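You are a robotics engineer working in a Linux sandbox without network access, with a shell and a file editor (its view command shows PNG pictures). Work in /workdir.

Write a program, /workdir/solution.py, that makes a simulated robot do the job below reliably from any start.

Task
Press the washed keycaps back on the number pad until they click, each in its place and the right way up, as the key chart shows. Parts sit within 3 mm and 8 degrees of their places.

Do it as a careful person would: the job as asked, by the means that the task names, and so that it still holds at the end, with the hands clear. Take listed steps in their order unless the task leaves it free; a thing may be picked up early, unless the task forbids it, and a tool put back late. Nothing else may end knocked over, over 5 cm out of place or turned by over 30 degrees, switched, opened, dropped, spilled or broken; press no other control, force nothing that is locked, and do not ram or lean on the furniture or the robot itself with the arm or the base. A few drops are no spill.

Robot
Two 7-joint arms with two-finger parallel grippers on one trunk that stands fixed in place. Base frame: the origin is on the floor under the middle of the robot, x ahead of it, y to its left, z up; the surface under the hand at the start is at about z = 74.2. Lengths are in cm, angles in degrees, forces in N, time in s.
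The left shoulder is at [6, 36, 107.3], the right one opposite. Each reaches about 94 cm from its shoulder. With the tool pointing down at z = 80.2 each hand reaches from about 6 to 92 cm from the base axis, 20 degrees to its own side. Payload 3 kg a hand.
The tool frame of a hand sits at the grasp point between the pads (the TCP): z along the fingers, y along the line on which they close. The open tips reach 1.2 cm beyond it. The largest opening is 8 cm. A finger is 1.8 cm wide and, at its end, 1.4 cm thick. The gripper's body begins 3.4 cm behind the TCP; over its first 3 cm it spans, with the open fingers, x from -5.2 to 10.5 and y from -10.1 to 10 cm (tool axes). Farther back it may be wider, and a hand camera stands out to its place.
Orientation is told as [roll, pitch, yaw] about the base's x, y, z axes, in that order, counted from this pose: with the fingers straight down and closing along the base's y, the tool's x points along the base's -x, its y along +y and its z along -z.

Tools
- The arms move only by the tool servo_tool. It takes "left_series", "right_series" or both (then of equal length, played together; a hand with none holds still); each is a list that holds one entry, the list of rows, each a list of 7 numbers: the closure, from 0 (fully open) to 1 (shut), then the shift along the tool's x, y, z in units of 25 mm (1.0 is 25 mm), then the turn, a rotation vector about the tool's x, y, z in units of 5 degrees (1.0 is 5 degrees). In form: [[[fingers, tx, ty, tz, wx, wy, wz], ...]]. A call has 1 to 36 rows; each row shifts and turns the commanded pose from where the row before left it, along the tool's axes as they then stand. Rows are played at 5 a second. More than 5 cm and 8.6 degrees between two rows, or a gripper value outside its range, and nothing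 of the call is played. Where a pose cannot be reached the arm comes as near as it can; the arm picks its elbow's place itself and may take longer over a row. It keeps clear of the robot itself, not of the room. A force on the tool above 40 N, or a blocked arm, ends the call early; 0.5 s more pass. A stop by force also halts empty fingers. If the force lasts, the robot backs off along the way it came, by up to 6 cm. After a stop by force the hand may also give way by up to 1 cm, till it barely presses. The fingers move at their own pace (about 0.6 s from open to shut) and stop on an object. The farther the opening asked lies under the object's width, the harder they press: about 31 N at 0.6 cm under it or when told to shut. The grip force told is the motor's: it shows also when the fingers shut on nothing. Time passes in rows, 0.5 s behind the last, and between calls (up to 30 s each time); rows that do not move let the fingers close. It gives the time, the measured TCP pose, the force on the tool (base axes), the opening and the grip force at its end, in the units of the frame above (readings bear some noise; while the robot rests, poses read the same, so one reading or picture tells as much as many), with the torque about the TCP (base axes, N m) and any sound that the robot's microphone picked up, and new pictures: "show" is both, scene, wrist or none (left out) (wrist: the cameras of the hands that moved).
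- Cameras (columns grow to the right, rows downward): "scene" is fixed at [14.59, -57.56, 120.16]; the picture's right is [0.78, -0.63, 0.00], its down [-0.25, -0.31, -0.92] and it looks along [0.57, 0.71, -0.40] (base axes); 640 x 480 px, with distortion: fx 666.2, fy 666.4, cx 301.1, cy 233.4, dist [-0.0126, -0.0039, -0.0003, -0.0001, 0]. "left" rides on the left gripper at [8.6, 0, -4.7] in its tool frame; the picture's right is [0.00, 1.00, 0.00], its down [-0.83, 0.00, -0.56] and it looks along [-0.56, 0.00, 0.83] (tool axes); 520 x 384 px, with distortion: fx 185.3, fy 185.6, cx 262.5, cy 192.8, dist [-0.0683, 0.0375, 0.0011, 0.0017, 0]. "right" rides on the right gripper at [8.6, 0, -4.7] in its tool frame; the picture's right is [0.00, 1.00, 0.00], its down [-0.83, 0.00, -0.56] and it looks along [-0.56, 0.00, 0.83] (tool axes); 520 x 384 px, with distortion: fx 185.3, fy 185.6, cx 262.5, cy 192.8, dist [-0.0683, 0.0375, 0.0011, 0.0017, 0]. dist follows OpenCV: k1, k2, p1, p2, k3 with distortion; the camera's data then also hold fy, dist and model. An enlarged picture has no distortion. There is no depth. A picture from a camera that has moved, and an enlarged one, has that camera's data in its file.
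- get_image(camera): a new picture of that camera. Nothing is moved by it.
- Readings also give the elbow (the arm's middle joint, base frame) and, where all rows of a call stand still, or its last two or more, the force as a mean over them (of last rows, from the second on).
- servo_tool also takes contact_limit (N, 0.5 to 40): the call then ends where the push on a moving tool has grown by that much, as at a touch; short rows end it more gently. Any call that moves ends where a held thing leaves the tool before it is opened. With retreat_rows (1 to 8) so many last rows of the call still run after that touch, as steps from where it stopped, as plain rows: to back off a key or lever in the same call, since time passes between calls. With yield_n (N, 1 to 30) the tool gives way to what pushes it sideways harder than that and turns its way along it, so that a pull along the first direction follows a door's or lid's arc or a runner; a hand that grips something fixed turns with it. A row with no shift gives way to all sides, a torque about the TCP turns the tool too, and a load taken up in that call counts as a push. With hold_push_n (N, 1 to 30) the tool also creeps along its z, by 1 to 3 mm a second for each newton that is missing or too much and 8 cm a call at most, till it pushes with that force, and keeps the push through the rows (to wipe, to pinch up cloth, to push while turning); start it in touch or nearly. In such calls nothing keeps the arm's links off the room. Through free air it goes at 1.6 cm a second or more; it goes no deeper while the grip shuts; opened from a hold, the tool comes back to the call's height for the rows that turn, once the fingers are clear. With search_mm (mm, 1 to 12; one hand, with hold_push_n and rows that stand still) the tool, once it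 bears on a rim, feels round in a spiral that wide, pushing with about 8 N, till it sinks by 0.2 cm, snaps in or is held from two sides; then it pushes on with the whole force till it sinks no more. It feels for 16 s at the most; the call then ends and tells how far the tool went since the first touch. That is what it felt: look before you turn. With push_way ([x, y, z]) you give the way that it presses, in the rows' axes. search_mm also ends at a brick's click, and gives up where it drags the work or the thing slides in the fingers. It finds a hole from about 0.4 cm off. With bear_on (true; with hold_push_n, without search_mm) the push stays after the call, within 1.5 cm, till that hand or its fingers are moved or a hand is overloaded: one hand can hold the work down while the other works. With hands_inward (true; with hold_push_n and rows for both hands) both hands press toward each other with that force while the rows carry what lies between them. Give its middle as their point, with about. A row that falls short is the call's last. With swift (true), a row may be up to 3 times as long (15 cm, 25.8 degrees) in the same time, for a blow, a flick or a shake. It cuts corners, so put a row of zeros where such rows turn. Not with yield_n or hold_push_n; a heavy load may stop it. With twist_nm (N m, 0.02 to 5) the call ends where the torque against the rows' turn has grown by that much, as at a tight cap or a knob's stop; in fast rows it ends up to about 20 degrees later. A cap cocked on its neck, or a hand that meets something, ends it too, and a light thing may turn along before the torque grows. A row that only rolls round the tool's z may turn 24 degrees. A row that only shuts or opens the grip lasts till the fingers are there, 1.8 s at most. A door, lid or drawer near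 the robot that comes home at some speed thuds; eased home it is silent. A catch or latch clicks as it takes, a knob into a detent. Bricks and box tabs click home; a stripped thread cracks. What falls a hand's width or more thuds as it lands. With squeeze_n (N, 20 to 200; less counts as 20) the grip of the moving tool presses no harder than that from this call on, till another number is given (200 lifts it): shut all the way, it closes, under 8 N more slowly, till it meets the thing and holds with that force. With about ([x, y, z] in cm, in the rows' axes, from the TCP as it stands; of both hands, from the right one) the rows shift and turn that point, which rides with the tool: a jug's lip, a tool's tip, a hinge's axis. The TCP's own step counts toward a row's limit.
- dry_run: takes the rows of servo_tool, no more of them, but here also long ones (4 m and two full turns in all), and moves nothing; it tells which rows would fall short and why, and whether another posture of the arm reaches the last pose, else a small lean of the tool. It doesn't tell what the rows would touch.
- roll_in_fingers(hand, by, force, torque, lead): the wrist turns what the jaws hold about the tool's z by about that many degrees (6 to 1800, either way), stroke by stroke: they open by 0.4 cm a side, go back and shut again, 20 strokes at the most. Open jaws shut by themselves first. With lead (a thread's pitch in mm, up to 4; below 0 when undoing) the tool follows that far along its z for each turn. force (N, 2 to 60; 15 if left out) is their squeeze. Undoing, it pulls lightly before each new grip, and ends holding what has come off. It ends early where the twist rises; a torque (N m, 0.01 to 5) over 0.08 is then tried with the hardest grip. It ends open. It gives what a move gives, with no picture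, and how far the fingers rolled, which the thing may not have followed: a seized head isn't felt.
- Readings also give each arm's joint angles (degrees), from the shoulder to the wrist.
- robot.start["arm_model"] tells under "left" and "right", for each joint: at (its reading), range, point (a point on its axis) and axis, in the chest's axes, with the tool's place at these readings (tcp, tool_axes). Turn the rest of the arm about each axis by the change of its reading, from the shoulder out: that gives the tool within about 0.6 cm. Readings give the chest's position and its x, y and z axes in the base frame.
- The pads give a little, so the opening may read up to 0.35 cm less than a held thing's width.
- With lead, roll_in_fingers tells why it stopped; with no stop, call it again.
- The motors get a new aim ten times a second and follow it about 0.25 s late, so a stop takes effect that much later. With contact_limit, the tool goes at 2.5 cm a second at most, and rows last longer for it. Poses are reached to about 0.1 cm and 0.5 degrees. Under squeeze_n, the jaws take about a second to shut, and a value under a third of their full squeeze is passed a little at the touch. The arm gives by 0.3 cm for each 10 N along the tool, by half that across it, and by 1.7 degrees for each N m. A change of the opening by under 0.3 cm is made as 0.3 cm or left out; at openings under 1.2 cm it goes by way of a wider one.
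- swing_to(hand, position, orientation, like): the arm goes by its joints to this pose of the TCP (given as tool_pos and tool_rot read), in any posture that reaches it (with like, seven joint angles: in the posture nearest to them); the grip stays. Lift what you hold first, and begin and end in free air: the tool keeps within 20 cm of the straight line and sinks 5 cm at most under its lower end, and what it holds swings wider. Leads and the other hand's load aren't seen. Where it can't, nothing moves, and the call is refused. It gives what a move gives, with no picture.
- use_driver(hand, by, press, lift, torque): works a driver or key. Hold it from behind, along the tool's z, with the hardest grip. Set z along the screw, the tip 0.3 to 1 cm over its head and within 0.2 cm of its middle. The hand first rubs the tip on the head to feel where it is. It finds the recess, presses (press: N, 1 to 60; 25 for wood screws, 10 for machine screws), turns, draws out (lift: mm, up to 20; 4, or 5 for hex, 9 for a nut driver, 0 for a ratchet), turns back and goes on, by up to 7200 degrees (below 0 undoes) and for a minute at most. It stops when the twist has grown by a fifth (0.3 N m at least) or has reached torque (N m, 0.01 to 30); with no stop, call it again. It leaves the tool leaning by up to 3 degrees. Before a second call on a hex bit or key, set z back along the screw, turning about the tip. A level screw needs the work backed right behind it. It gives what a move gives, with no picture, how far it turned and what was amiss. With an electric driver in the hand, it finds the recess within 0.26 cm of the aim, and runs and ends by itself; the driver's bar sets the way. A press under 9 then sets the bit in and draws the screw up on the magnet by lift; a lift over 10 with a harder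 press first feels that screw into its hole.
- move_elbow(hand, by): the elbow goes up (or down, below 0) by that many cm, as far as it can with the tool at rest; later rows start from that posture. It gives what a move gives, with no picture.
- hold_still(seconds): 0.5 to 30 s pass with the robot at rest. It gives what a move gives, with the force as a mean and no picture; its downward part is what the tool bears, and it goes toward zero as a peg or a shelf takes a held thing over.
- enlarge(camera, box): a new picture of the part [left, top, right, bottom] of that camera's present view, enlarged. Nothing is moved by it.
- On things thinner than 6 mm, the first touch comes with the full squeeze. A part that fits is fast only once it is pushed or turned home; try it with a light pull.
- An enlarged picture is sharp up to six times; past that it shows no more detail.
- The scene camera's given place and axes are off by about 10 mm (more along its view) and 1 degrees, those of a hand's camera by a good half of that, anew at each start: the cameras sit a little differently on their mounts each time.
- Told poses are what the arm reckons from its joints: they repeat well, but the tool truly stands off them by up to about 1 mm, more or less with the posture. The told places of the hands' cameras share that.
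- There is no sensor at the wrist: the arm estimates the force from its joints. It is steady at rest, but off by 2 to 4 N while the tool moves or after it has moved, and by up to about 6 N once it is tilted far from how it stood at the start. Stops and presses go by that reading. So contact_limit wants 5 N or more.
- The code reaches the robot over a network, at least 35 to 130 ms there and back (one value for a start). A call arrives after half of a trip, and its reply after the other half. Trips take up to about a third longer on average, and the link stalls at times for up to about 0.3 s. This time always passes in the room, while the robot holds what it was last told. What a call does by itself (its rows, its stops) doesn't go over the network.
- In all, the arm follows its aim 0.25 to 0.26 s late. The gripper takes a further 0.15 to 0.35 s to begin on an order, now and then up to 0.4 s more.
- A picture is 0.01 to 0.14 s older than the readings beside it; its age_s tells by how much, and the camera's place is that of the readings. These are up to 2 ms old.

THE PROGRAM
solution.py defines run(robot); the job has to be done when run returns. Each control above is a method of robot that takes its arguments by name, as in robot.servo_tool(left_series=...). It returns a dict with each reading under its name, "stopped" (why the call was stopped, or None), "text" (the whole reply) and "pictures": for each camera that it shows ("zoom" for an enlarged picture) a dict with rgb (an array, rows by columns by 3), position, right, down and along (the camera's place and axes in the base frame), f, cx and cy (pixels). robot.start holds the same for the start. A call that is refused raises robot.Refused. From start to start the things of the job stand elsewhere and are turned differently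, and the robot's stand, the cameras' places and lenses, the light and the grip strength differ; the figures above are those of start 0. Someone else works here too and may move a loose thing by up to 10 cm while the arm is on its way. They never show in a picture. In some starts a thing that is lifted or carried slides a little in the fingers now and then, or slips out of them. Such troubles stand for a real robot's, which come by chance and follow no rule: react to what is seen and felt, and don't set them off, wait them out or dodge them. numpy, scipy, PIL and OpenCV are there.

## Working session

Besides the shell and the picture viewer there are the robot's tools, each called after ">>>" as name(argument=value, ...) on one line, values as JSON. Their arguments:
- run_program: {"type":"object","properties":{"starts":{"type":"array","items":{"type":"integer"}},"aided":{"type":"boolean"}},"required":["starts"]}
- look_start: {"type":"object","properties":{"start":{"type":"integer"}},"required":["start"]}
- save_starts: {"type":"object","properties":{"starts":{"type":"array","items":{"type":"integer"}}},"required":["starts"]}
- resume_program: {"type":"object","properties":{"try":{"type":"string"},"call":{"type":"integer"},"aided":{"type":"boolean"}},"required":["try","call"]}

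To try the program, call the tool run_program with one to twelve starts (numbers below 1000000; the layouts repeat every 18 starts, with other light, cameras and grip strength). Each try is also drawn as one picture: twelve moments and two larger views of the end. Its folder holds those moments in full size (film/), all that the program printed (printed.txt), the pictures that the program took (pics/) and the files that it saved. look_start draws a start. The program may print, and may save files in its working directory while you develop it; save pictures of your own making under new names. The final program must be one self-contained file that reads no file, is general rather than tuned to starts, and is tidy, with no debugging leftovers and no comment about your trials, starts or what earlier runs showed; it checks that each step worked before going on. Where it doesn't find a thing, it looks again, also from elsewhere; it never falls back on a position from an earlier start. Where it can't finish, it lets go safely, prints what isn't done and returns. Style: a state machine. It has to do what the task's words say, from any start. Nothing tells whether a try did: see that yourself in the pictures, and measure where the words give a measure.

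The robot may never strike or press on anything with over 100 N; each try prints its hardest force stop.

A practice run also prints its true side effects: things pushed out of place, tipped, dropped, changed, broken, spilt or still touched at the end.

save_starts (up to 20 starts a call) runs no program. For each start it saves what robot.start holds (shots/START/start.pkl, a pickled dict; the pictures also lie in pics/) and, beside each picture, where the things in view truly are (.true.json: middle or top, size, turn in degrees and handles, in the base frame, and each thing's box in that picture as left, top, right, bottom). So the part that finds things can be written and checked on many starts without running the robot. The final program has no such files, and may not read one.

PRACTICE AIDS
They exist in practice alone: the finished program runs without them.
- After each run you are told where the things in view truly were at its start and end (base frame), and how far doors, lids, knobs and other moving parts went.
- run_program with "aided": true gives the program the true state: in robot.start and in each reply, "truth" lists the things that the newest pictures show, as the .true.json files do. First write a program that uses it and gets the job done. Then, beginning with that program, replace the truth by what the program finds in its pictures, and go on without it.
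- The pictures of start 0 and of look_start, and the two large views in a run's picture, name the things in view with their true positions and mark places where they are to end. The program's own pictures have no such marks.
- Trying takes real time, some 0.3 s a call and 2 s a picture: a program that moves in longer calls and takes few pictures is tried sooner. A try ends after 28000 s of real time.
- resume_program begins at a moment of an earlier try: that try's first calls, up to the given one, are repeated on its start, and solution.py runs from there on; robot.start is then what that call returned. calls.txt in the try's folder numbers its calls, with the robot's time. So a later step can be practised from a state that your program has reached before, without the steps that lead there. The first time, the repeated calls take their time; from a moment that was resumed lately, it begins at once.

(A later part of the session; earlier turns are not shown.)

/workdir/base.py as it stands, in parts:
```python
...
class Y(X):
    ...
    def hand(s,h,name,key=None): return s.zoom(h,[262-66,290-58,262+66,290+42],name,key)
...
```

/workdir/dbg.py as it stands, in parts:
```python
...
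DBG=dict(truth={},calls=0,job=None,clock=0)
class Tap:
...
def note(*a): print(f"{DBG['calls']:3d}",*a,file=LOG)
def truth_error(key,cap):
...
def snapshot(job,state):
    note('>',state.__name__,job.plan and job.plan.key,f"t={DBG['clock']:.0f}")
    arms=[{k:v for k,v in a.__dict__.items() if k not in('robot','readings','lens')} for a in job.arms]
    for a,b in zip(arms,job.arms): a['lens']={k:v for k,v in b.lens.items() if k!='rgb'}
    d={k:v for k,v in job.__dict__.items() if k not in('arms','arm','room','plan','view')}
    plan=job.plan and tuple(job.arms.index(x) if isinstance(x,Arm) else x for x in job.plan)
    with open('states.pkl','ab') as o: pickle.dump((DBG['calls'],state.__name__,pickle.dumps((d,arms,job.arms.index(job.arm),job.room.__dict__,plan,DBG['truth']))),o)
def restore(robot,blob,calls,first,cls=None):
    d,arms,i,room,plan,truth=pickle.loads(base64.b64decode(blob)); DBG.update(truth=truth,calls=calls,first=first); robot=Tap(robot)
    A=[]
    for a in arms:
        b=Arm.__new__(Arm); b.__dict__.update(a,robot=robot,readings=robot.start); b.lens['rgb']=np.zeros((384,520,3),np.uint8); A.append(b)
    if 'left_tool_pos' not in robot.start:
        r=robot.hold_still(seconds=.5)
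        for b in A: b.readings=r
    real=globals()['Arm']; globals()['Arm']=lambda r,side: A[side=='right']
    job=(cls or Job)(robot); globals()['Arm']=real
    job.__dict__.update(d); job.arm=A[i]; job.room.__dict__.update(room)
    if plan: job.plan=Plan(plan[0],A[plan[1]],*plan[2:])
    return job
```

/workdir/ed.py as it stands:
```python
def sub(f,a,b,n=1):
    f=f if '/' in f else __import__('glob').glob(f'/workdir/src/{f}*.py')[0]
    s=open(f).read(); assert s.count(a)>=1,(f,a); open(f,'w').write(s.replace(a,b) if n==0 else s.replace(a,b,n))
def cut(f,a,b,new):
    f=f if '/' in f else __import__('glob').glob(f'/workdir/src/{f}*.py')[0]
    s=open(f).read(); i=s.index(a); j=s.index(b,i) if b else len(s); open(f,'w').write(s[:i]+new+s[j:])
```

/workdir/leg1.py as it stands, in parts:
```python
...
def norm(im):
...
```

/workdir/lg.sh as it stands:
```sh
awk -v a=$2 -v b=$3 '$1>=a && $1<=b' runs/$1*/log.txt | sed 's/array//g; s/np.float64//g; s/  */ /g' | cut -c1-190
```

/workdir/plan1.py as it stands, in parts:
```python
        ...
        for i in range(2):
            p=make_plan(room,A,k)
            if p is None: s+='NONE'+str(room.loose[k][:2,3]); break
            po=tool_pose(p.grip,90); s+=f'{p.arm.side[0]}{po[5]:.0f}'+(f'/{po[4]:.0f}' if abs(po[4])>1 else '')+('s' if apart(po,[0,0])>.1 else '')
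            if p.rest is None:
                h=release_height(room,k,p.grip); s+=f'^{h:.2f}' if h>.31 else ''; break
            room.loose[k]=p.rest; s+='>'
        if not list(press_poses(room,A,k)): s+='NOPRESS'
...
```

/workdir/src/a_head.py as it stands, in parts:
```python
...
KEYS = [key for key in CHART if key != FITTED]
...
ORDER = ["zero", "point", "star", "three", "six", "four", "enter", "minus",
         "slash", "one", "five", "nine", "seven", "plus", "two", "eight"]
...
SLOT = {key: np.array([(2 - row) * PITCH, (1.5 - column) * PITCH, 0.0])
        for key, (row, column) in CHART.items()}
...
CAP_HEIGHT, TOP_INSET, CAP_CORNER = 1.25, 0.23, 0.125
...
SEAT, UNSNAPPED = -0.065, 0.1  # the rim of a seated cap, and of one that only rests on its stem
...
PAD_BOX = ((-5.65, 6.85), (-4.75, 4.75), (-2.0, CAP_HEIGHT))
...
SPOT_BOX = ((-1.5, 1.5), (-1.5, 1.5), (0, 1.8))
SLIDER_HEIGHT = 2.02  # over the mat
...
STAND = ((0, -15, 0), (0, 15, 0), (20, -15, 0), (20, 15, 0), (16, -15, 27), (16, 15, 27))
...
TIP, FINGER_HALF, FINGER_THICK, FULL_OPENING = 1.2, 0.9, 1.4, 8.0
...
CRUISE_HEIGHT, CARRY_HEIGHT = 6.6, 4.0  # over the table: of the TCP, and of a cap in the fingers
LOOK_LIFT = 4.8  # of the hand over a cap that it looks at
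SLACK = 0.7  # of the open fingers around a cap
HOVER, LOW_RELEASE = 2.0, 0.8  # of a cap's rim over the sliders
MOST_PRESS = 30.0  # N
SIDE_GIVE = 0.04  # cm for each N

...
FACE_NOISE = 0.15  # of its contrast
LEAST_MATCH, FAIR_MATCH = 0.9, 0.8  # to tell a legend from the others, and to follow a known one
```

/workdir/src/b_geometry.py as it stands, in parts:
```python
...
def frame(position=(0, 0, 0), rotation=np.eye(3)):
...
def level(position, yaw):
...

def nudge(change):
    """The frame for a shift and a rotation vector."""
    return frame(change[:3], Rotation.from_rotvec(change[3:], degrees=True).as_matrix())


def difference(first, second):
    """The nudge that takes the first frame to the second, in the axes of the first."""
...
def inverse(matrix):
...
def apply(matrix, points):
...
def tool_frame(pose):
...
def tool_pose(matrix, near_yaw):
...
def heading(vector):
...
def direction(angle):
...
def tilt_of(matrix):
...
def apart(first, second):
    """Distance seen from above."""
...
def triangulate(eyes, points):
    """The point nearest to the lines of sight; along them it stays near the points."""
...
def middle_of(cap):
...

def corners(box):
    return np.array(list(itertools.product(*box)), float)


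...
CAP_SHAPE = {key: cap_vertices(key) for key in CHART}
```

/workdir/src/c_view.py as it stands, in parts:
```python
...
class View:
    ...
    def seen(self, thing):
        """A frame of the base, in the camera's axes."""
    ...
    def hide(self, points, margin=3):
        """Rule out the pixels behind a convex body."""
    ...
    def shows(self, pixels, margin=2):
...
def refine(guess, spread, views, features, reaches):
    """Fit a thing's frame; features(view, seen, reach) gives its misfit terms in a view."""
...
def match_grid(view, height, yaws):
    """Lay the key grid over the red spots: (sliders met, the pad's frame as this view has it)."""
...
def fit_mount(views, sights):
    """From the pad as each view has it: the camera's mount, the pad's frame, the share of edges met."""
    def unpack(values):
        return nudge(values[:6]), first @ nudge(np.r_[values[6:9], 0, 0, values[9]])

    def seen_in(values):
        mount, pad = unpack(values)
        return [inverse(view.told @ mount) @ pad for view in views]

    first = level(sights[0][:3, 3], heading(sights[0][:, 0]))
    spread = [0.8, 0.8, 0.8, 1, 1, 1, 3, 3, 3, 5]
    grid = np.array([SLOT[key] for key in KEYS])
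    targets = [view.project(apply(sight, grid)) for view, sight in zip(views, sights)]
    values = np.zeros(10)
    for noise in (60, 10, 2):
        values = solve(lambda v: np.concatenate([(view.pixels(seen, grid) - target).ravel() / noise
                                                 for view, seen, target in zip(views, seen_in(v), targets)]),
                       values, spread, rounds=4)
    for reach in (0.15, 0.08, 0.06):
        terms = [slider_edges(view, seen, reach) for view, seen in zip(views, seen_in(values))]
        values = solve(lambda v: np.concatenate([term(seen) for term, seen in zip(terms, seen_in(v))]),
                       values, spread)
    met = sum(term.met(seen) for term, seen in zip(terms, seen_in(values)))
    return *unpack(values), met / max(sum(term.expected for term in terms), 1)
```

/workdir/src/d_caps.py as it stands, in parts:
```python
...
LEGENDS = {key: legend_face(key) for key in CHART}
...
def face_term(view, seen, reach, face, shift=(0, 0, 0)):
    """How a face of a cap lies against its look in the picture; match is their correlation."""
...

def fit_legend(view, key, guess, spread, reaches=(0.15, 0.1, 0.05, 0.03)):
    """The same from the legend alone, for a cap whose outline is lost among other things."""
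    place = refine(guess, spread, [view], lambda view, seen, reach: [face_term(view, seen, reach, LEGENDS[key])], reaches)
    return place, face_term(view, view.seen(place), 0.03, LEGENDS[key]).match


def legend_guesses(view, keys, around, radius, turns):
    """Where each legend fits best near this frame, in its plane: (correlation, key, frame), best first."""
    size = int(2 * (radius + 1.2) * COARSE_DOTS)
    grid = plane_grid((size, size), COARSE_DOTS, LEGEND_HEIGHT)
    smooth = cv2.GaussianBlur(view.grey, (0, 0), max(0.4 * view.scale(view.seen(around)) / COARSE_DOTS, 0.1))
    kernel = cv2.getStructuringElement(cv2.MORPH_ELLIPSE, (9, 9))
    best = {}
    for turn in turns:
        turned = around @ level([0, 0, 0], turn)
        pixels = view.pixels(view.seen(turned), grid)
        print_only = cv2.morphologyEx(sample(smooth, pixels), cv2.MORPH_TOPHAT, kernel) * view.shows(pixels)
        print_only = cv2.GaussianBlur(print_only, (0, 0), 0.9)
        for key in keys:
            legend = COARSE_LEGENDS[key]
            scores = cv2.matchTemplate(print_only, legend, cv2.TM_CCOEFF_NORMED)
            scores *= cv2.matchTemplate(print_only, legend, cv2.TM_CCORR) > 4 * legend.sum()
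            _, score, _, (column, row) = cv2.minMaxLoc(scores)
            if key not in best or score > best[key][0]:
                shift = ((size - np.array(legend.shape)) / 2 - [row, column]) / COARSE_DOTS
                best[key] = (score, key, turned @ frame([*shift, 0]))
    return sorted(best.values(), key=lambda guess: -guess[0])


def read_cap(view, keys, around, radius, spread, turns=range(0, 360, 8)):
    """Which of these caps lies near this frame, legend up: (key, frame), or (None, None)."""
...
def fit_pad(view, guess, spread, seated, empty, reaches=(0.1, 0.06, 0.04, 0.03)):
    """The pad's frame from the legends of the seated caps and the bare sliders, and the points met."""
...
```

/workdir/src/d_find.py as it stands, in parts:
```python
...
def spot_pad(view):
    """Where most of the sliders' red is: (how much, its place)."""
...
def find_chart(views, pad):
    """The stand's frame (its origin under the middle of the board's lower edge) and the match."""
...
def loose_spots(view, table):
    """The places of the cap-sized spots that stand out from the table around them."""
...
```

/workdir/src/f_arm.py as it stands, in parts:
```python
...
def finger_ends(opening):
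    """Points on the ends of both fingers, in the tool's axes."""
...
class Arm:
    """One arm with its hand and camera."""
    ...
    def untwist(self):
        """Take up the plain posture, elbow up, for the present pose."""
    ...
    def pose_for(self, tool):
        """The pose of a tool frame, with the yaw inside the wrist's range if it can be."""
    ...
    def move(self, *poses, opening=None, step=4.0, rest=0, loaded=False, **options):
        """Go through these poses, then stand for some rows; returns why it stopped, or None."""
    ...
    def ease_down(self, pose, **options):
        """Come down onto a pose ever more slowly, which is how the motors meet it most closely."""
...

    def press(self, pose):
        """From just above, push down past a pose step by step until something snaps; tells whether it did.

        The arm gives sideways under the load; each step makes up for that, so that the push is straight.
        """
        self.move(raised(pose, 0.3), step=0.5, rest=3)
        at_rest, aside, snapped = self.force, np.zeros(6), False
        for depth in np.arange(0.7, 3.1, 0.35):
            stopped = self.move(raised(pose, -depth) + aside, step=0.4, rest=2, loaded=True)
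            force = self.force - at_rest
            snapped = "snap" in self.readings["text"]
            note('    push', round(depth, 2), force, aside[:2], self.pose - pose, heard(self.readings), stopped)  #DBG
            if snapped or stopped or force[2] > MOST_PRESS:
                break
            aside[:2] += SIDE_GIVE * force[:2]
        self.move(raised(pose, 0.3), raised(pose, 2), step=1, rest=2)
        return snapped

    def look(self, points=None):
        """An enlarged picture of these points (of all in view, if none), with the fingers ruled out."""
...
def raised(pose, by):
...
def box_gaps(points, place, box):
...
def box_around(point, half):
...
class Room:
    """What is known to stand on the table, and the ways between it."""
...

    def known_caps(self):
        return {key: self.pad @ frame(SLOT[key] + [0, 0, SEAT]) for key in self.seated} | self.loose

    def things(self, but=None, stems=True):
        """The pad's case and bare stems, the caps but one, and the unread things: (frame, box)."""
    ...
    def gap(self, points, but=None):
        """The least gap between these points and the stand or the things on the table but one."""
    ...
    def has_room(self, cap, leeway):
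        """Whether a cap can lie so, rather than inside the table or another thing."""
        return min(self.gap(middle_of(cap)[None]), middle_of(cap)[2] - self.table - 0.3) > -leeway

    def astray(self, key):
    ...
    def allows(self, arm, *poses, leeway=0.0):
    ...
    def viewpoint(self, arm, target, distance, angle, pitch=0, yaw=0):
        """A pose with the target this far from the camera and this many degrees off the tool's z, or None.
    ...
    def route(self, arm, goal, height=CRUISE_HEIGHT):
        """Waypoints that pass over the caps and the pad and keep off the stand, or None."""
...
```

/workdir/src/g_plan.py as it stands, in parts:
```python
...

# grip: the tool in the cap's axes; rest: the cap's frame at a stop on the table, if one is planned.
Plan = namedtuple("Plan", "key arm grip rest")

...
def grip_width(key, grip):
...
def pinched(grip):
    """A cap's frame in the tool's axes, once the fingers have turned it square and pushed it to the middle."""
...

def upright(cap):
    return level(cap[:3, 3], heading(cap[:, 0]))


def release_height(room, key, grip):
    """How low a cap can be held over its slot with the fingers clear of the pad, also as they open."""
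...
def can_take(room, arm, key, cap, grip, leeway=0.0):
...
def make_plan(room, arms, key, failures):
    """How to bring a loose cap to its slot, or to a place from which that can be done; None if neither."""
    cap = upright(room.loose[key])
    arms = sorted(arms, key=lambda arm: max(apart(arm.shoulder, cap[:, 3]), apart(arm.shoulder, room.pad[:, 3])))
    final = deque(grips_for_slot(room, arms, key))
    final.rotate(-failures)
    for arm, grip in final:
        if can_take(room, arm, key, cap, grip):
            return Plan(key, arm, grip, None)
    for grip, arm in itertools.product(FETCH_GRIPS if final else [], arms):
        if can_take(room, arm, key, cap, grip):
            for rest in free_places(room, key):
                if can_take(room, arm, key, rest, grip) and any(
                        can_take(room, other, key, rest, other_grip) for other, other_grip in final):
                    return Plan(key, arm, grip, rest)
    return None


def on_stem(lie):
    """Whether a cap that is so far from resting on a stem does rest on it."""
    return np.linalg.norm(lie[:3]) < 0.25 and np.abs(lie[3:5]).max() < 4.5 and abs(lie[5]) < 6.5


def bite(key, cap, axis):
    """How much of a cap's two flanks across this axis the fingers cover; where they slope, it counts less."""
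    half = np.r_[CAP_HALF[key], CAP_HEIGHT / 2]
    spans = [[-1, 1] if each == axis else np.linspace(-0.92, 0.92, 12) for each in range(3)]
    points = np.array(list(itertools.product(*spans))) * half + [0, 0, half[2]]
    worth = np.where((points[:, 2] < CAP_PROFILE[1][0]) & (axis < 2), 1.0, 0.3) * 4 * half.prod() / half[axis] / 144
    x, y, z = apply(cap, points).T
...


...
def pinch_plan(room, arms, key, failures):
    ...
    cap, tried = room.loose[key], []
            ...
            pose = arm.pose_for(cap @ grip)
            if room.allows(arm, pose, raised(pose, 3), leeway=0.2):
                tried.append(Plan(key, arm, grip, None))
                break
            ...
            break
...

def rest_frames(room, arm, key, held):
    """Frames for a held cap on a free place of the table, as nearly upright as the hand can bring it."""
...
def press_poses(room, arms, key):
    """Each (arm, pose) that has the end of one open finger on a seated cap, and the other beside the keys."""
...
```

View /workdir/start0/pics/000_scene.png

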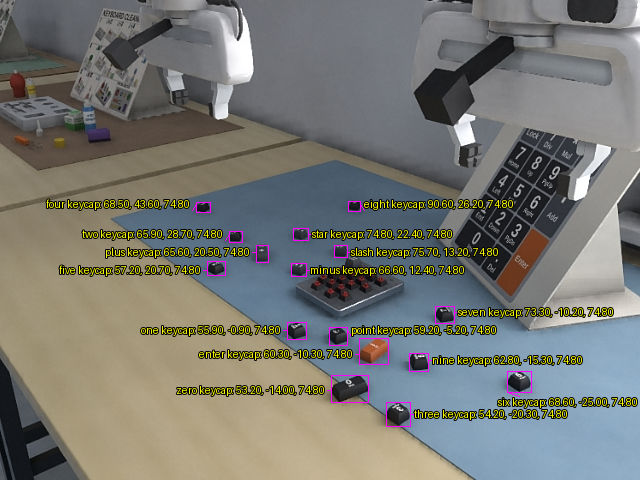

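```bash
cd /workdir && ls runs | tail -22 && ls runs/029* runs/026_start4 && cat lk.py dev.py && sh lg.sh 026_start17 72 120 && nproc
```

```text
016_start5
016_start9
017_start2
018_start9
019_start1
020_start2
021_start9
022_start5
023_start9
024_start9
025_start3
025_start6
025_start7
025_start8
026_start10
026_start13
026_start14
026_start17
026_start4
027_start4
028_start5
029_start17
runs/026_start4:
calls.txt
film.png
log.txt
looks.pkl
printed.txt
solution.py
states.pkl

runs/029_start17:
calls.txt
film.png
log.txt
looks.pkl
printed.txt
solution.py
import dev,glob,sys,time; dev.load('a','b','c','d','e','f','g'); from dev import *
np.set_printoptions(suppress=True,linewidth=200,precision=2,sign=' ')
def looks(run):
    run=glob.glob(f'/workdir/runs/{run}*')[0]; out={}
    with open(run+'/looks.pkl','rb') as f:
        while True:
            try: n,d=pickle.load(f)
            except EOFError: break
            d['n']=n; d['run']=run; out[n]=d
    files=sorted(glob.glob(run+'/pics/*_zoom.png'),key=lambda f:int(f.split('/')[-1].split('_')[0]))
    files=files[len(files)-len(out):] if len(files)>len(out) and min(out)>10 else files
    assert abs(len(files)-len(out))<=1,(len(files),len(out))
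    for d,f in zip(out.values(),files): d['file']=f
    return out
def view(d):
    p=dict(d); p['rgb']=cv2.imread(d['file'])[...,::-1]
    v=View(p,d['tool']@d['camera'],d['mount'])
    for s in(-1,1): v.hide(apply(d['tool'],finger_shape(s,d['opening'])))
    return v
def pic(v,gain=1.3):
    im=np.clip((v.tone-40)*gain,0,255).astype(np.uint8)[...,::-1].copy()
    cv2.drawContours(im,cv2.findContours(v.hidden,cv2.RETR_LIST,cv2.CHAIN_APPROX_NONE)[0],-1,(0,255,255),1); return im
def dots(im,px,c=(0,255,0)):
    for q in px: cv2.circle(im,tuple(np.round(np.clip(q,-999,999)*8).astype(int)),7,c,-1,cv2.LINE_AA,3)
def outline(im,v,key,cap,c=(0,255,0)):
    cv2.polylines(im,[cv2.convexHull((v.project(apply(cap,CAP_SHAPE[key]))*8).astype(np.int32))],True,c,1,cv2.LINE_AA,3)
if __name__=='__main__':
    L=looks(sys.argv[1]); ims=[]; ns=[int(a) for a in sys.argv[2:]] or sorted(L)[-12:]
    for n in ns:
        d=L[n]; v=view(d); im=pic(v)
        if d['held'] is not None: outline(im,v,d['key'],d['tool']@d['held'])
        ims.append(im)
    mont(ims,3,'v/a.png',[f"{n} {L[n]['names'][-2] if len(L[n]['names'])>1 else ''} {L[n]['key']}" for n in ns])
import glob,pickle,os,sys
def load(*parts):
    for f in sorted(glob.glob('/workdir/src/*.py')):
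        if not parts or os.path.basename(f)[0] in parts: exec(compile(open(f).read(),f,'exec'),globals())
from mont import mont
def pk(f): return pickle.load(open(f,'rb'))
 72 read three [ 64.65 -23. 74.28] ('err', ([ 0.12, 0.02, -0.04]), (-0.6), 1, 0)
 72 missing [] spots []
 72 > choose None t=95
 72 == zero left [ 0. 0. 1.38 0. 0. 0. ] False
 72 > approach zero t=95
 75 read zero [ 55. -10.52 74.24] ('err', ([ 0.02, -0.07, -0.04]), (0.1), 1, 0)
 77 read zero [ 54.93 -10.57 74.16] ('err', ([ 0.03, -0.06, 0.07]), (0.1), 0, 0)
 77 both 2 [-0. -0.02 -0.11] [ 54.92 -10.56 74.27] 0.0
 77 > grasp zero t=107
 79 down None [ 0. 0.02 -0.02 0. 0.1 -0.1 ]
 81 grip 3.64 3.64 None
 82 hold 0.98 [-0. -0.01 0.01 0.33 0. 0.04] [-0.02 0.02 1.35 -0.33 0.1 -0.13]
 82 > carry zero t=114
 84 hold 0.99 [-0. -0.01 -0. -0.25 0. -0.07] [-0.02 0.02 1.35 -0.08 0.1 -0.07]
 84 pad 99 [-0.01 0.01 -0.03 0.03 0.01 -0. ]
 84 > align zero t=118
 86 hold 0.99 [ 0. 0. -0. 0.06 0. -0.04] [-0.02 0.02 1.35 -0.14 0.1 -0.03]
 86 pad 114 [-0.07 -0.01 0.04 -0. -0. -0.01]
 86 MISS 0.8 [ 0.03 -0.01 0.04 -0.19 0.09 0.09]
 86 > release zero t=120
 88 > inspect zero t=124
 89 pad 176 [ 0.08 0.01 0.01 0.02 0.03 0.07]
 89 LIE 1.0 [ 0.02 0.02 -0.05 0.17 0.15 -0.06]
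 89 > press zero t=124
 92 push 0.7 [-2.3 0.6 6.4] [ 0. 0.] [ 0.04 -0.05 -0.34 -0.55 0.07 -0.21] ['heard: click'] None
 93 push 1.05 [-2.8 1. 14.5] [-0.09 0.02] [ 0.04 -0.02 -0.41 -1.15 -0.13 -0.31] [] None
 94 push 1.4 [-1.3 0.9 19.7] [-0.2 0.06] [ 0.03 -0. -0.54 -1.55 -0.23 -0.21] ['heard: snap'] None
 95 > choose zero t=133
 95 == point right [ 0. 0. 1.38 0. 0. 90. ] False
 95 > approach point t=133
 98 read point [ 71.25 -12.65 74.2 ] ('err', ([-0.05, -0.02, 0.01]), (-0.1), 0, 0)
100 read point [ 71.15 -12.72 74.21] ('err', ([-0.03, -0.03, 0.06]), (-0.1), 1, 0)
100 both 2 [-0.02 0.02 -0.04] [ 71.16 -12.73 74.25] 0.0
100 > grasp point t=142
102 down None [ 0.01 0.01 0.01 0.2 -0.1 -0.14]
104 grip 1.76 1.76 None
105 hold 0.98 [ 0.01 0. 0.05 0. 1.18 -0.24] [-0.03 0.01 1.33 -0.98 -0.1 90. ]
105 > carry point t=150
107 hold 0.98 [-0. 0. -0. 0. 0.15 0.07] [-0.04 0.01 1.33 -1.13 -0.1 89.93]
107 pad 185 [ 0.01 -0. -0. -0.05 -0.02 0. ]
107 > align point t=153
109 hold 0.98 [ 0. -0. 0. -0. -0.09 -0.21] [-0.03 0.01 1.33 -1.04 -0.1 90.14]
109 pad 428 [ 0.01 -0.03 0.01 0.01 0.04 -0. ]
109 MISS 0.8 [ 0. 0.02 0.01 0.04 0.02 -0.17]
109 > release point t=155
111 > inspect point t=159
112 pad 500 [ 0.01 0.04 -0.01 -0. 0.02 -0.02]
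112 LIE 0.99 [ 0. -0.02 -0.01 1. -0.01 -0.18]
112 > press point t=159
115 push 0.7 [-0.9 -3. 7.3] [ 0. 0.] [ 0.06 0. -0.31 -0.74 -0.04 -0.32] ['heard: click'] None
116 push 1.05 [-2.8 -3.7 13.5] [-0.04 -0.12] [ 0.06 -0.01 -0.36 -1.24 0.16 -0.12] [] None
117 push 1.4 [-1.6 -0.7 16.8] [-0.15 -0.27] [ 0.02 -0.03 -0.41 -1.64 -0.04 0.08] [] None
118 push 1.75 [-3.9 -2.6 21.4] [-0.21 -0.3 ] [-0. -0.03 -0.53 -2.14 -0.14 -0.02] ['heard: snap'] None
119 > choose point t=170
119 == star left [ 0. 0. 1.38 0. 0. 0. ] False
119 > approach star t=170
2
```

```bash
cd /workdir && cat > src/h_job.py <<'EOF'


# ---------------------------------------------------------------- the job

# Distance, angle off the tool's z, pitch and yaw.
CALIBRATION_VIEWS = ((16, 34, 0, 0), (14, 5, 0, 0), (15, 25, 0, 75), (13, 45, 0, 75), (14, 20, 20, 0),
                     (15, 25, 0, -75), (13, 45, 0, -75), (14, 30, -20, 0), (22, 40, -25, 0))
SWEEP = ((58, 22), (82, 24), (82, -22), (58, -20), (58, 0), (84, 0), (76, 44), (76, -42), (44, 30), (44, -30))
PAD_QUARTERS = ((-2.8, -2.3, 0), (-2.8, 2.3, 0), (3.2, -2.3, 0), (3.2, 2.3, 0))
# How far the pad may be from where it was last, and how far to look for its edges: after a way, and after a step.
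AFTER_WAY = ([0.1, 0.1, 0.1, 0.1, 0.1, 0.2], (0.15, 0.1, 0.06, 0.04, 0.03))
AFTER_STEP = ([0.04, 0.04, 0.04, 0.03, 0.03, 0.07], (0.06, 0.04, 0.03))
MOST_TRIES = 12


class Job:
    """The state machine: each state is a method that returns the next one, or None at the end."""

    def __init__(self, robot):
        self.robot = robot
        self.arms = [Arm(robot, side) for side in ("left", "right")]
        self.arm = self.arms[0]  # the one at work; the other is parked
        self.room = Room()
        self.plan = None
        self.held = None  # the cap's frame in the tool's axes
        self.lost_at = None  # where to begin a search
        self.tries = Counter()

    def run(self):
        state = self.find_pad
        state = getattr(self, DBG.get('first', 'find_pad'))  #DBG
        while state is not None:
            snapshot(self, state)  #DBG
            try:
                state = state()
                if self.held is not None and not self.arm.holds():
                    state = self.dropped
            except (self.robot.Refused, np.linalg.LinAlgError) as error:
                print(f"The step '{state.__name__}' failed: {error}")
                note('!! error', state.__name__, error)  #DBG
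                state = None if state == self.finish else self.recover

    def may(self, most, *what):
        """Count one more try at something; tells whether it is allowed."""
        self.tries[what] += 1
        return self.tries[what] <= most

    # ---- moving

    def park(self, arm):
        pose = np.array([60, 50 * arm.outward, 93, 0, 0, 0], float)
        arm.move(*self.room.route(arm, pose) or [raised(arm.aim, 10), pose], opening=FULL_OPENING, rest=1)
        if arm.twisted:
            arm.untwist()

    def way_to(self, arm, pose):
        if pose is None:
            return None
        if self.held is None:
            return self.room.route(arm, pose)
        load = np.vstack([apply(self.held, CAP_SHAPE[self.plan.key]), finger_ends(arm.opening)])
        hang = max(end[2] - apply(tool_frame(end), load)[:, 2].min() for end in (arm.aim, pose))
        return self.room.route(arm, pose, CARRY_HEIGHT + hang)

    def go(self, arm, pose, opening=None):
        """Bring a hand to a pose by a free way; tells whether it is there."""
        way = self.way_to(arm, pose)
        if way is None:
            note('  no way', arm.side, arm.aim, pose) if pose is not None else 0  #DBG
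            return False
        if arm is not self.arm:
            self.park(self.arm)
            self.arm = arm
        stopped = arm.move(*way, opening=opening, rest=4)
        if arm.twisted and self.held is None and not stopped:
            self.park(arm)
            stopped = arm.move(*self.room.route(arm, pose) or [], opening=opening, rest=4)
        if stopped or np.abs(arm.pose - pose).max() > 1: note('  go', arm.side, pose, arm.pose - pose, stopped)  #DBG
        return not stopped and np.linalg.norm(arm.pose[:3] - pose[:3]) < 1

    def visit(self, target, distance, angle, facing=None):
        """Bring a camera to look at a place, facing this way or away from its shoulder; tells whether one could."""
        for arm in sorted(self.arms, key=lambda arm: apart(arm.shoulder, target) - 4 * (arm is self.arm)):
            yaw = 0 if facing is None else facing - heading(target - arm.shoulder)
            if self.go(arm, self.room.viewpoint(arm, target, distance, angle, 0, yaw), FULL_OPENING):
                return True
        return False

    def let_go(self):
        self.arm.move(opening=self.arm.opening + SLACK, rest=4)
        self.held = None
        self.arm.lift(LOOK_LIFT)

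    # ---- looking at the table

    def missing(self):
        return [key for key in ORDER if key not in self.room.seated and key not in self.room.loose]

    def read_at(self, place, likely=None):
        """Read the cap at a place on the table and note where it lies; returns its key or None."""
        room = self.room
        view = self.arm.look(box_around(place, 2.6))
        around, spread = level(place, 0), [0.3, 0.3, 0.3, 3, 3, 5]
        key = None
        if likely is not None:
            key, cap = read_cap(view, [likely], upright(room.loose[likely]), 1.0, spread, range(-16, 17, 8))
        if key is None:
            key, cap = read_cap(view, sorted(set(KEYS) - room.seated), around, 1.5, spread)
        note('  read', key, place, truth_error(key, cap))  #DBG
        room.loose = {other: at for other, at in room.loose.items() if apart(at[:, 3], place) > 1.2}
        if key is not None:
            room.found(key, cap)
        return key

    def scan(self, target, facing=None):
        """Look over the table around a place and read the caps that are new there."""
        if not self.visit(np.r_[target[:2], self.room.table], 27, 20, facing):
            return
        room, view = self.room, self.arm.look()
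        view.hide(apply(room.pad, corners(PAD_BOX)), 1)
        view.hide(apply(room.stand, STAND))
        eye = view.pose[:3, 3]
        for spot in loose_spots(view, room.table):
            slant = apart(spot, eye) / (eye[2] - room.table)
            if slant > 1.6 or any(apart(spot, middle_of(cap)) < 1.2 for cap in room.loose.values()):
                continue
            if slant > 1.1 or self.read_at(spot) is None:
                room.spots = [spot] + [other for other in room.spots if apart(spot, other) > 2]

    def examine_spots(self):
        """Read the unread things from close by, and from another side if need be."""
        for spot in list(self.room.spots):
            if self.missing() and self.may(1, "spot", *np.round(spot[:2] / 2)):
                for facing in (None, 70, -70):
                    if self.visit(spot, 14, 20, facing) and self.read_at(spot):
                        break

    def close_views(self, target, angle, facings):
        views = [self.arm.look(box_around(target - [0, 0, CAP_HEIGHT / 2], 4))
                 for facing in facings if self.visit(target, 16, angle, facing)]
        for view in views:
            hide_known(view, self.room.known_caps())
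        return views

    def locate(self, place):
        """Look at a place from all around for a missing cap that lies any way up, and note how it lies."""
        room = self.room
        by_pad = box_gaps(np.r_[place[:2], room.pad[2, 3]][None], room.pad, PAD_BOX)[0] < 3
        heights = room.table + np.array(STRAY_HEIGHTS if by_pad else STRAY_HEIGHTS[:1])
        target = np.r_[place[:2], np.median(heights)]
        views = self.close_views(target, 15, [None]) + self.close_views(target, 50, range(-144, 145, 72))
        guesses = []
        for height in heights:
            guesses += [each for each in stray_guesses(views, self.missing(), height) if room.has_room(each.cap, 1)][:6]
        fits = rank_strays(views, guesses, room)
        note('  located', target, len(views), [(round(b, 2), s.side, truth_error(s.key, s.cap)) for b, s in fits[:3]])  #DBG
        if not fits or fits[0][0] < LEAST_BACKING / 2:
            return
        best = fits[0][1]
        facing = heading(-best.side * best.cap[:3, 2])
        views += self.close_views(middle_of(best.cap), 50, (facing - 35, facing + 35))
        fits = rank_strays(views, [stray for _, stray in fits[:6]], room)
        note('  found', len(views), [(round(b, 2), s.side, truth_error(s.key, s.cap)) for b, s in fits[:3]])  #DBG
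        if fits and fits[0][0] > LEAST_BACKING:
            room.found(fits[0][1].key, fits[0][1].cap)

    # ---- looking at the pad

    def look_at_slot(self, key):
        """A picture of the keys around a slot, and of the cap in the hand."""
        box = np.clip(SLOT[key] + corners([(-4, 4), (-4, 4), (0, 1.2)]), [-4.7, -3.8, 0], [4.7, 3.8, 2])
        points = apply(self.arm.pad, box)
        return self.arm.look(points if self.held is None else np.vstack([points, self.around_held()]))

    def around_held(self):
        return apply(self.arm.tool @ self.held, CAP_SHAPE[self.plan.key] * 1.3)

    def follow_pad(self, view, spread, reaches, without=None):
        """Put right the working arm's idea of the pad from a picture; tells whether it showed enough."""
        empty = [key for key in KEYS if key not in self.room.seated and key != without]
        pad, met = fit_pad(view, self.arm.pad, spread, self.room.seated, empty, reaches)
        note('  pad', met, difference(self.arm.pad, pad))  #DBG
        if met >= LEAST_MET:
            self.arm.pad = pad
        return met >= LEAST_MET

    def pad_view(self, key):
        """A picture of the keys around a slot, with the camera's frame in the pad's axes."""
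        view = self.look_at_slot(key)
        self.follow_pad(view, *AFTER_WAY, without=key)
        view.pose = inverse(self.arm.pad) @ view.pose
        return view

    def pad_views(self, key):
        target = apply(self.room.pad, SLOT[key] + [0, 0, CAP_HEIGHT])
        return [self.pad_view(key) for facing in (-75, 0, 75) if self.visit(target, 15, 35, facing)]

    def measure_hold(self, view):
        """Find how the cap sits in the fingers and rule it out of the picture; tells whether it was made out.

        The camera can't tell a shift toward it from one upward. The fingers let the cap ride up or slide
        down, so its place and its lean along their width are kept as they were on the table.
        """
        key, expected = self.plan.key, self.arm.tool @ self.held
        spread = [0, 0.1, 0.2, 3, 0, 2] if abs(self.held[1, 1]) > 0.7 else [0.1, 0, 0.2, 0, 3, 2]
        fits = [fit_legend([view], key, expected @ frame([0, 0, rise]), spread, (0.3, 0.2, 0.15, 0.1, 0.05, 0.03))
                for rise in (-0.15, 0, 0.15)]
        cap, match = fit_legend([view], key, max(fits, key=lambda fit: fit[1])[0], spread)
        note('  hold', round(match, 2), difference(expected, cap), tool_pose(inverse(cap) @ self.arm.tool, 90))  #DBG
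        if match > FAIR_MATCH:
            self.held = inverse(self.arm.tool) @ cap
            view.hide(apply(cap, CAP_SHAPE[key]))
        return match > FAIR_MATCH

    # ---- states: getting to know the table

    def find_pad(self):
        for arm in self.arms:
            self.park(arm)
        for arm, y in zip(self.arms[::-1] * 2, (-5, 5, -28, 28)):
            if not self.go(arm, np.array([50, y, 97, 0, -25, 0])):
                continue
            wide = arm.look()
            place = spot_pad(wide)[1]
            met, pad = match_grid(arm.look(box_around(place - [0, 0, 0.6], 7)), place[2], np.arange(-60, 61, 3))
            if met >= 10:
                pad = upright(pad)
                stand, match = find_chart([wide], pad)
                note('  pad', met, pad[:3, 3], heading(pad[:, 0]), 'chart', stand[:3, 3], heading(stand[:, 0]), match)  #DBG
                if match > 0.5:
                    self.room.pad, self.room.stand = pad, stand
                    return self.calibrate
        print("The pad and its chart weren't found.")
        return self.finish

    def calibrate(self):
        """Find how each camera sits on its hand, from pictures of the pad."""
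        room, wide = self.room, []
        for arm in sorted(self.arms, key=lambda arm: -apart(arm.shoulder, room.pad[:, 3])):
            views, sights = [], []
            for sight in CALIBRATION_VIEWS:
                if self.go(arm, room.viewpoint(arm, room.pad[:3, 3], *sight)):
                    view = arm.look(apply(room.pad, corners([(-5.5, 5.5), (-4.5, 4.5), (0, 0)])))
                    met, pad = match_grid(view, room.pad[2, 3], heading(room.pad[:, 0]) + np.arange(-6, 7, 3))
                    if met >= 8:
                        views.append(view)
                        sights.append(pad)
            mount, pad, share = fit_mount(views, sights) if len(views) >= 3 else (None, None, 0)
            note('  mount', arm.side, len(views), round(share, 2), mount is not None and (difference(np.eye(4), mount), pad[:3, 3], heading(pad[:, 0])))  #DBG
            if share < 0.5:
                print(f"The {arm.side} camera didn't get a good enough look at the pad.")
                return self.find_pad if self.may(2, "calibrate") else self.finish
            arm.mount, arm.pad, room.pad, room.table = mount, pad, pad, pad[2, 3] - SLIDER_HEIGHT
            if self.go(arm, np.array([52, pad[1, 3] + 6 * arm.outward, 97, 0, -25, 0])):
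                wide.append(arm.look())
        stand, match = find_chart(wide, room.pad) if wide else (None, 0)
        note('  chart', stand[:3, 3], heading(stand[:, 0]), match)  #DBG
        if match > 0.5:
            room.stand = stand
        self.lost_at = room.pad[:3, 3]
        return self.survey

    def survey(self):
        """Look the table over until all caps are known."""
        for count, target in enumerate(SWEEP):
            if count >= 4:
                self.examine_spots()
            if self.missing():
                self.scan(np.array(target))
        note('  missing', self.missing(), 'spots', self.room.spots)  #DBG
        return self.choose

    # ---- states: one cap

    def choose(self):
        """Pick the next cap: first any that lies astray, last any that no plain grip can reach."""
        room = self.room
        keys = [key for key in ORDER if key in room.loose and self.tries[key,] < MOST_TRIES]
        astray = [key for key in keys if room.astray(key)]
        steps = sorted(itertools.product(astray, [(pinch_plan, self.reach), (press_plan, self.press)]),
                       key=lambda step: self.tries[step[0], step[1][0]] // 2)
        steps += [(key, way) for way in [(make_plan, self.approach), (pinch_plan, self.reach)]
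                  for key in keys if key not in astray]
        for key, (planner, state) in steps:
            self.plan = planner(room, self.arms, key, self.tries[key, planner])
            if self.plan is not None:
                note('==', key, planner.__name__, self.plan.arm.side, self.plan.grip is not None and tool_pose(room.loose[key] @ self.plan.grip if key in astray else self.plan.grip, 90), self.plan.rests and self.plan.rests[0][:2, 3])  #DBG
                self.tries.update([(key,), (key, planner)])
                return state
        return self.search if self.missing() and self.may(2, "search") else self.review

    def approach(self):
        """See that the cap still lies there, from right above it and from over the grip."""
        key, arm, grip, _ = self.plan
        room, eyes, tops = self.room, [], []
        for back, lift in ((7, 6), (0, LOOK_LIFT)):
            cap = upright(room.loose[key])
            pose = raised(arm.pose_for(cap @ grip), lift)
            pose[:3] += back * direction(pose[5])
            if back and not (room.allows(arm, pose) and room.route(arm, pose)):
                continue
            if not self.go(arm, pose, grip_width(key, grip) + SLACK):
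                return self.choose
            if self.read_at(cap[:3, 3], key) != key:
                return self.lose(cap[:3, 3])
            eyes.append(arm.eye)
            tops.append(apply(room.loose[key], [0, 0, CAP_HEIGHT]))
        if apart(tops[0], tops[-1]) > 0.3 or room.astray(key):
            return self.choose
        cap = room.loose[key] = upright(room.loose[key]) if tilt_of(room.loose[key]) < 2.5 else room.loose[key]
        cap[:3, 3] = triangulate(eyes, tops) - CAP_HEIGHT * cap[:3, 2]
        note('  both', len(tops), tops[0] - tops[-1], cap[:3, 3], round(tilt_of(cap), 1))  #DBG
        self.plan = self.plan._replace(grip=inverse(cap) @ upright(cap) @ grip)
        return self.grasp if can_take(room, arm, key, upright(cap), grip, 0.3) else self.choose

    def reach(self):
        """Bring the hand over a cap that has just been located."""
        key, arm, grip, _ = self.plan
        pose = raised(arm.pose_for(self.room.loose[key] @ grip), LOOK_LIFT)
        return self.grasp if self.go(arm, pose, grip_width(key, grip) + SLACK) else self.choose

    def grasp(self):
        key, arm, grip, rests = self.plan
        cap = self.room.loose[key]
        pose = arm.pose_for(cap @ grip)
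        stopped = arm.move(raised(pose, LOOK_LIFT)) or arm.feel_down(pose)
        note('  down', stopped, arm.pose - pose)  #DBG
        if stopped and arm.pose[2] > pose[2] + 0.15:
            arm.lift(LOOK_LIFT)
            return self.lose(cap[:3, 3])
        arm.move(opening=0, rest=4)
        self.held = pinched(inverse(cap) @ arm.tool)
        del self.room.loose[key]
        closed = arm.opening  #DBG
        arm.lift(3)
        note('  grip', closed, arm.opening, arm.readings['stopped'])  #DBG
        if not arm.holds():
            return self.dropped
        return self.carry if rests is None and self.measure_hold(arm.look(self.around_held())) else self.set_down

    def set_down(self):
        """Put the cap on a free place of the table, as nearly upright as can be."""
        key, arm, _, rests = self.plan
        room, grip = self.room, inverse(self.held)
        for place in itertools.chain(rests or [], rest_frames(room, arm, key, self.held)):
            pose = arm.pose_for(place @ grip)
            lowest = apply(tool_frame(pose), finger_ends(arm.opening + SLACK))[:, 2].min()
            pose = raised(pose, max(0.08, room.table + 0.1 - lowest))
            if can_take(room, arm, key, place, grip, 0.3) and self.way_to(arm, raised(pose, 1.8)):
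                break
        else:
            return self.finish
        if not self.go(arm, raised(pose, 1.8)):
            return self.set_down if self.may(MOST_TRIES, "set down") else self.finish
        stopped = arm.feel_down(pose)  #DBG
        note('  set', pose, stopped, arm.pose - pose, 'tilt', round(tilt_of(place)))  #DBG
        arm.feel_down(pose) if 0 else 0  #DBG
        self.let_go()
        if rests is not None:
            del self.tries[key, make_plan], self.tries[key, pinch_plan]
        room.loose[key] = upright(place)
        return self.choose if self.read_at(place[:3, 3], key) == key else self.lose(middle_of(place))

    def slot_pose(self, height):
        return self.arm.pose_for(self.arm.pad @ frame(SLOT[self.plan.key] + [0, 0, height]) @ inverse(self.held))

    def carry(self):
        """Bring the cap over its slot and look at both, from higher up too if little of the pad shows."""
        key, arm = self.plan[:2]
        for height in (HOVER, HOVER + 2.5):
            pose = self.slot_pose(height)
            if not (self.room.allows(arm, pose, leeway=0.3) and self.go(arm, pose)):
                return self.set_down
            view = self.look_at_slot(key)
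            if not self.measure_hold(view):
                return self.set_down
            if self.follow_pad(view, *AFTER_WAY):
                return self.align
        return self.regain_pad

    def align(self):
        """Lower the cap until it is right over its stem."""
        key, arm = self.plan[:2]
        for attempt in range(8):
            height = release_height(self.room, key, inverse(self.held))
            pose = self.slot_pose(height)
            if height > 1.55 or not self.room.allows(arm, pose, leeway=0.3) or arm.ease_down(pose):
                break
            view = self.look_at_slot(key)
            if not self.measure_hold(view):
                break
            self.follow_pad(view, *AFTER_STEP)
            miss = difference(arm.pad @ frame(SLOT[key] + [0, 0, height]), arm.tool @ self.held)
            note('  MISS', round(height, 2), miss)  #DBG
            if np.abs(miss[:2]).max() < 0.045 + 0.005 * attempt and abs(miss[2]) < 0.15 and np.abs(miss[3:]).max() < 2:
                return self.release
        arm.lift(3)
        return self.set_down

    def release(self):
        self.let_go()
        return self.inspect

    def inspect(self):
        """See that the cap lies straight on its stem."""
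        key = self.plan.key
        lie, match = lie_in([self.pad_view(key)], key)
        note('  LIE', round(match, 2), lie)  #DBG
        self.tries[key, "press"] = 0
        return self.press if match > LEAST_MATCH and on_stem(lie) else self.scrutinise

    def press(self):
        """Press the cap with one finger until it snaps."""
        key, room = self.plan.key, self.room
        room.loose.pop(key, None)
        options = deque(sorted(press_poses(room, self.arms, key), key=lambda option: (
            option[0] is not self.arm, abs(option[1][5] - self.arm.aim[5]) // 45, apart(option[1], option[0].shoulder))))
        options.rotate(-self.tries[key, "press"])
        self.tries[key, "press"] += 1
        for arm, pose in options:
            if self.go(arm, raised(pose, 1.2), FULL_OPENING):
                if arm.press(pose):
                    room.seated.add(key)
                break
        return self.choose if key in room.seated else self.scrutinise

    # ---- states: when something has gone wrong

    def scrutinise(self):
        """Look at a slot from three sides: its cap is home, or ready for a press, or awry, or gone."""
        key, room = self.plan.key, self.room
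        views = self.pad_views(key)
        lie, match = lie_in(views, key) if len(views) > 1 else (None, 0)
        note('  scrutiny', len(views), round(match, 2), lie)  #DBG
        if match < FAIR_MATCH:
            return self.lose(apply(room.pad, SLOT[key]))
        if is_home(lie):
            room.seated.add(key)
        elif on_stem(lie) and self.tries[key, "press"] < 2:
            return self.press
        else:
            room.found(key, self.arm.pad @ resting(key) @ nudge(lie))
        return self.choose

    def dropped(self):
        note('  DROPPED', self.arm.pose, self.arm.readings['stopped'])  #DBG
        place, self.held = self.arm.pose[:3], None
        self.arm.lift(LOOK_LIFT)
        return self.scrutinise if apart(place, apply(self.room.pad, SLOT[self.plan.key])) < 1.5 else self.lose(place)

    def lose(self, place):
        """Give up the place of the cap at work, and go to look for it there."""
        self.room.loose.pop(self.plan.key, None)
        self.lost_at = place
        return self.seek

    def seek(self):
        """Look over the table around where a cap was lost."""
        for facing in (None, 90, -90):
            if self.missing():
                self.scan(self.lost_at, facing)
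            if any(apart(spot, self.lost_at) < 1.5 for spot in self.room.spots):
                break
        return self.search if self.missing() else self.choose

    def search(self):
        """Look closely wherever a cap may lie that isn't upright in the open."""
        room = self.room
        places = sorted([*room.spots, *apply(room.pad, PAD_QUARTERS)], key=lambda place: apart(place, self.lost_at))
        near = [spot for spot in room.spots if apart(spot, self.lost_at) < 8]
        done = []
        for place in [*near, self.lost_at, *places]:
            if self.missing() and all(apart(place, other) > 1.5 for other in done):
                self.locate(place)
                done.append(place)
        return self.survey if self.missing() else self.choose

    def regain_pad(self):
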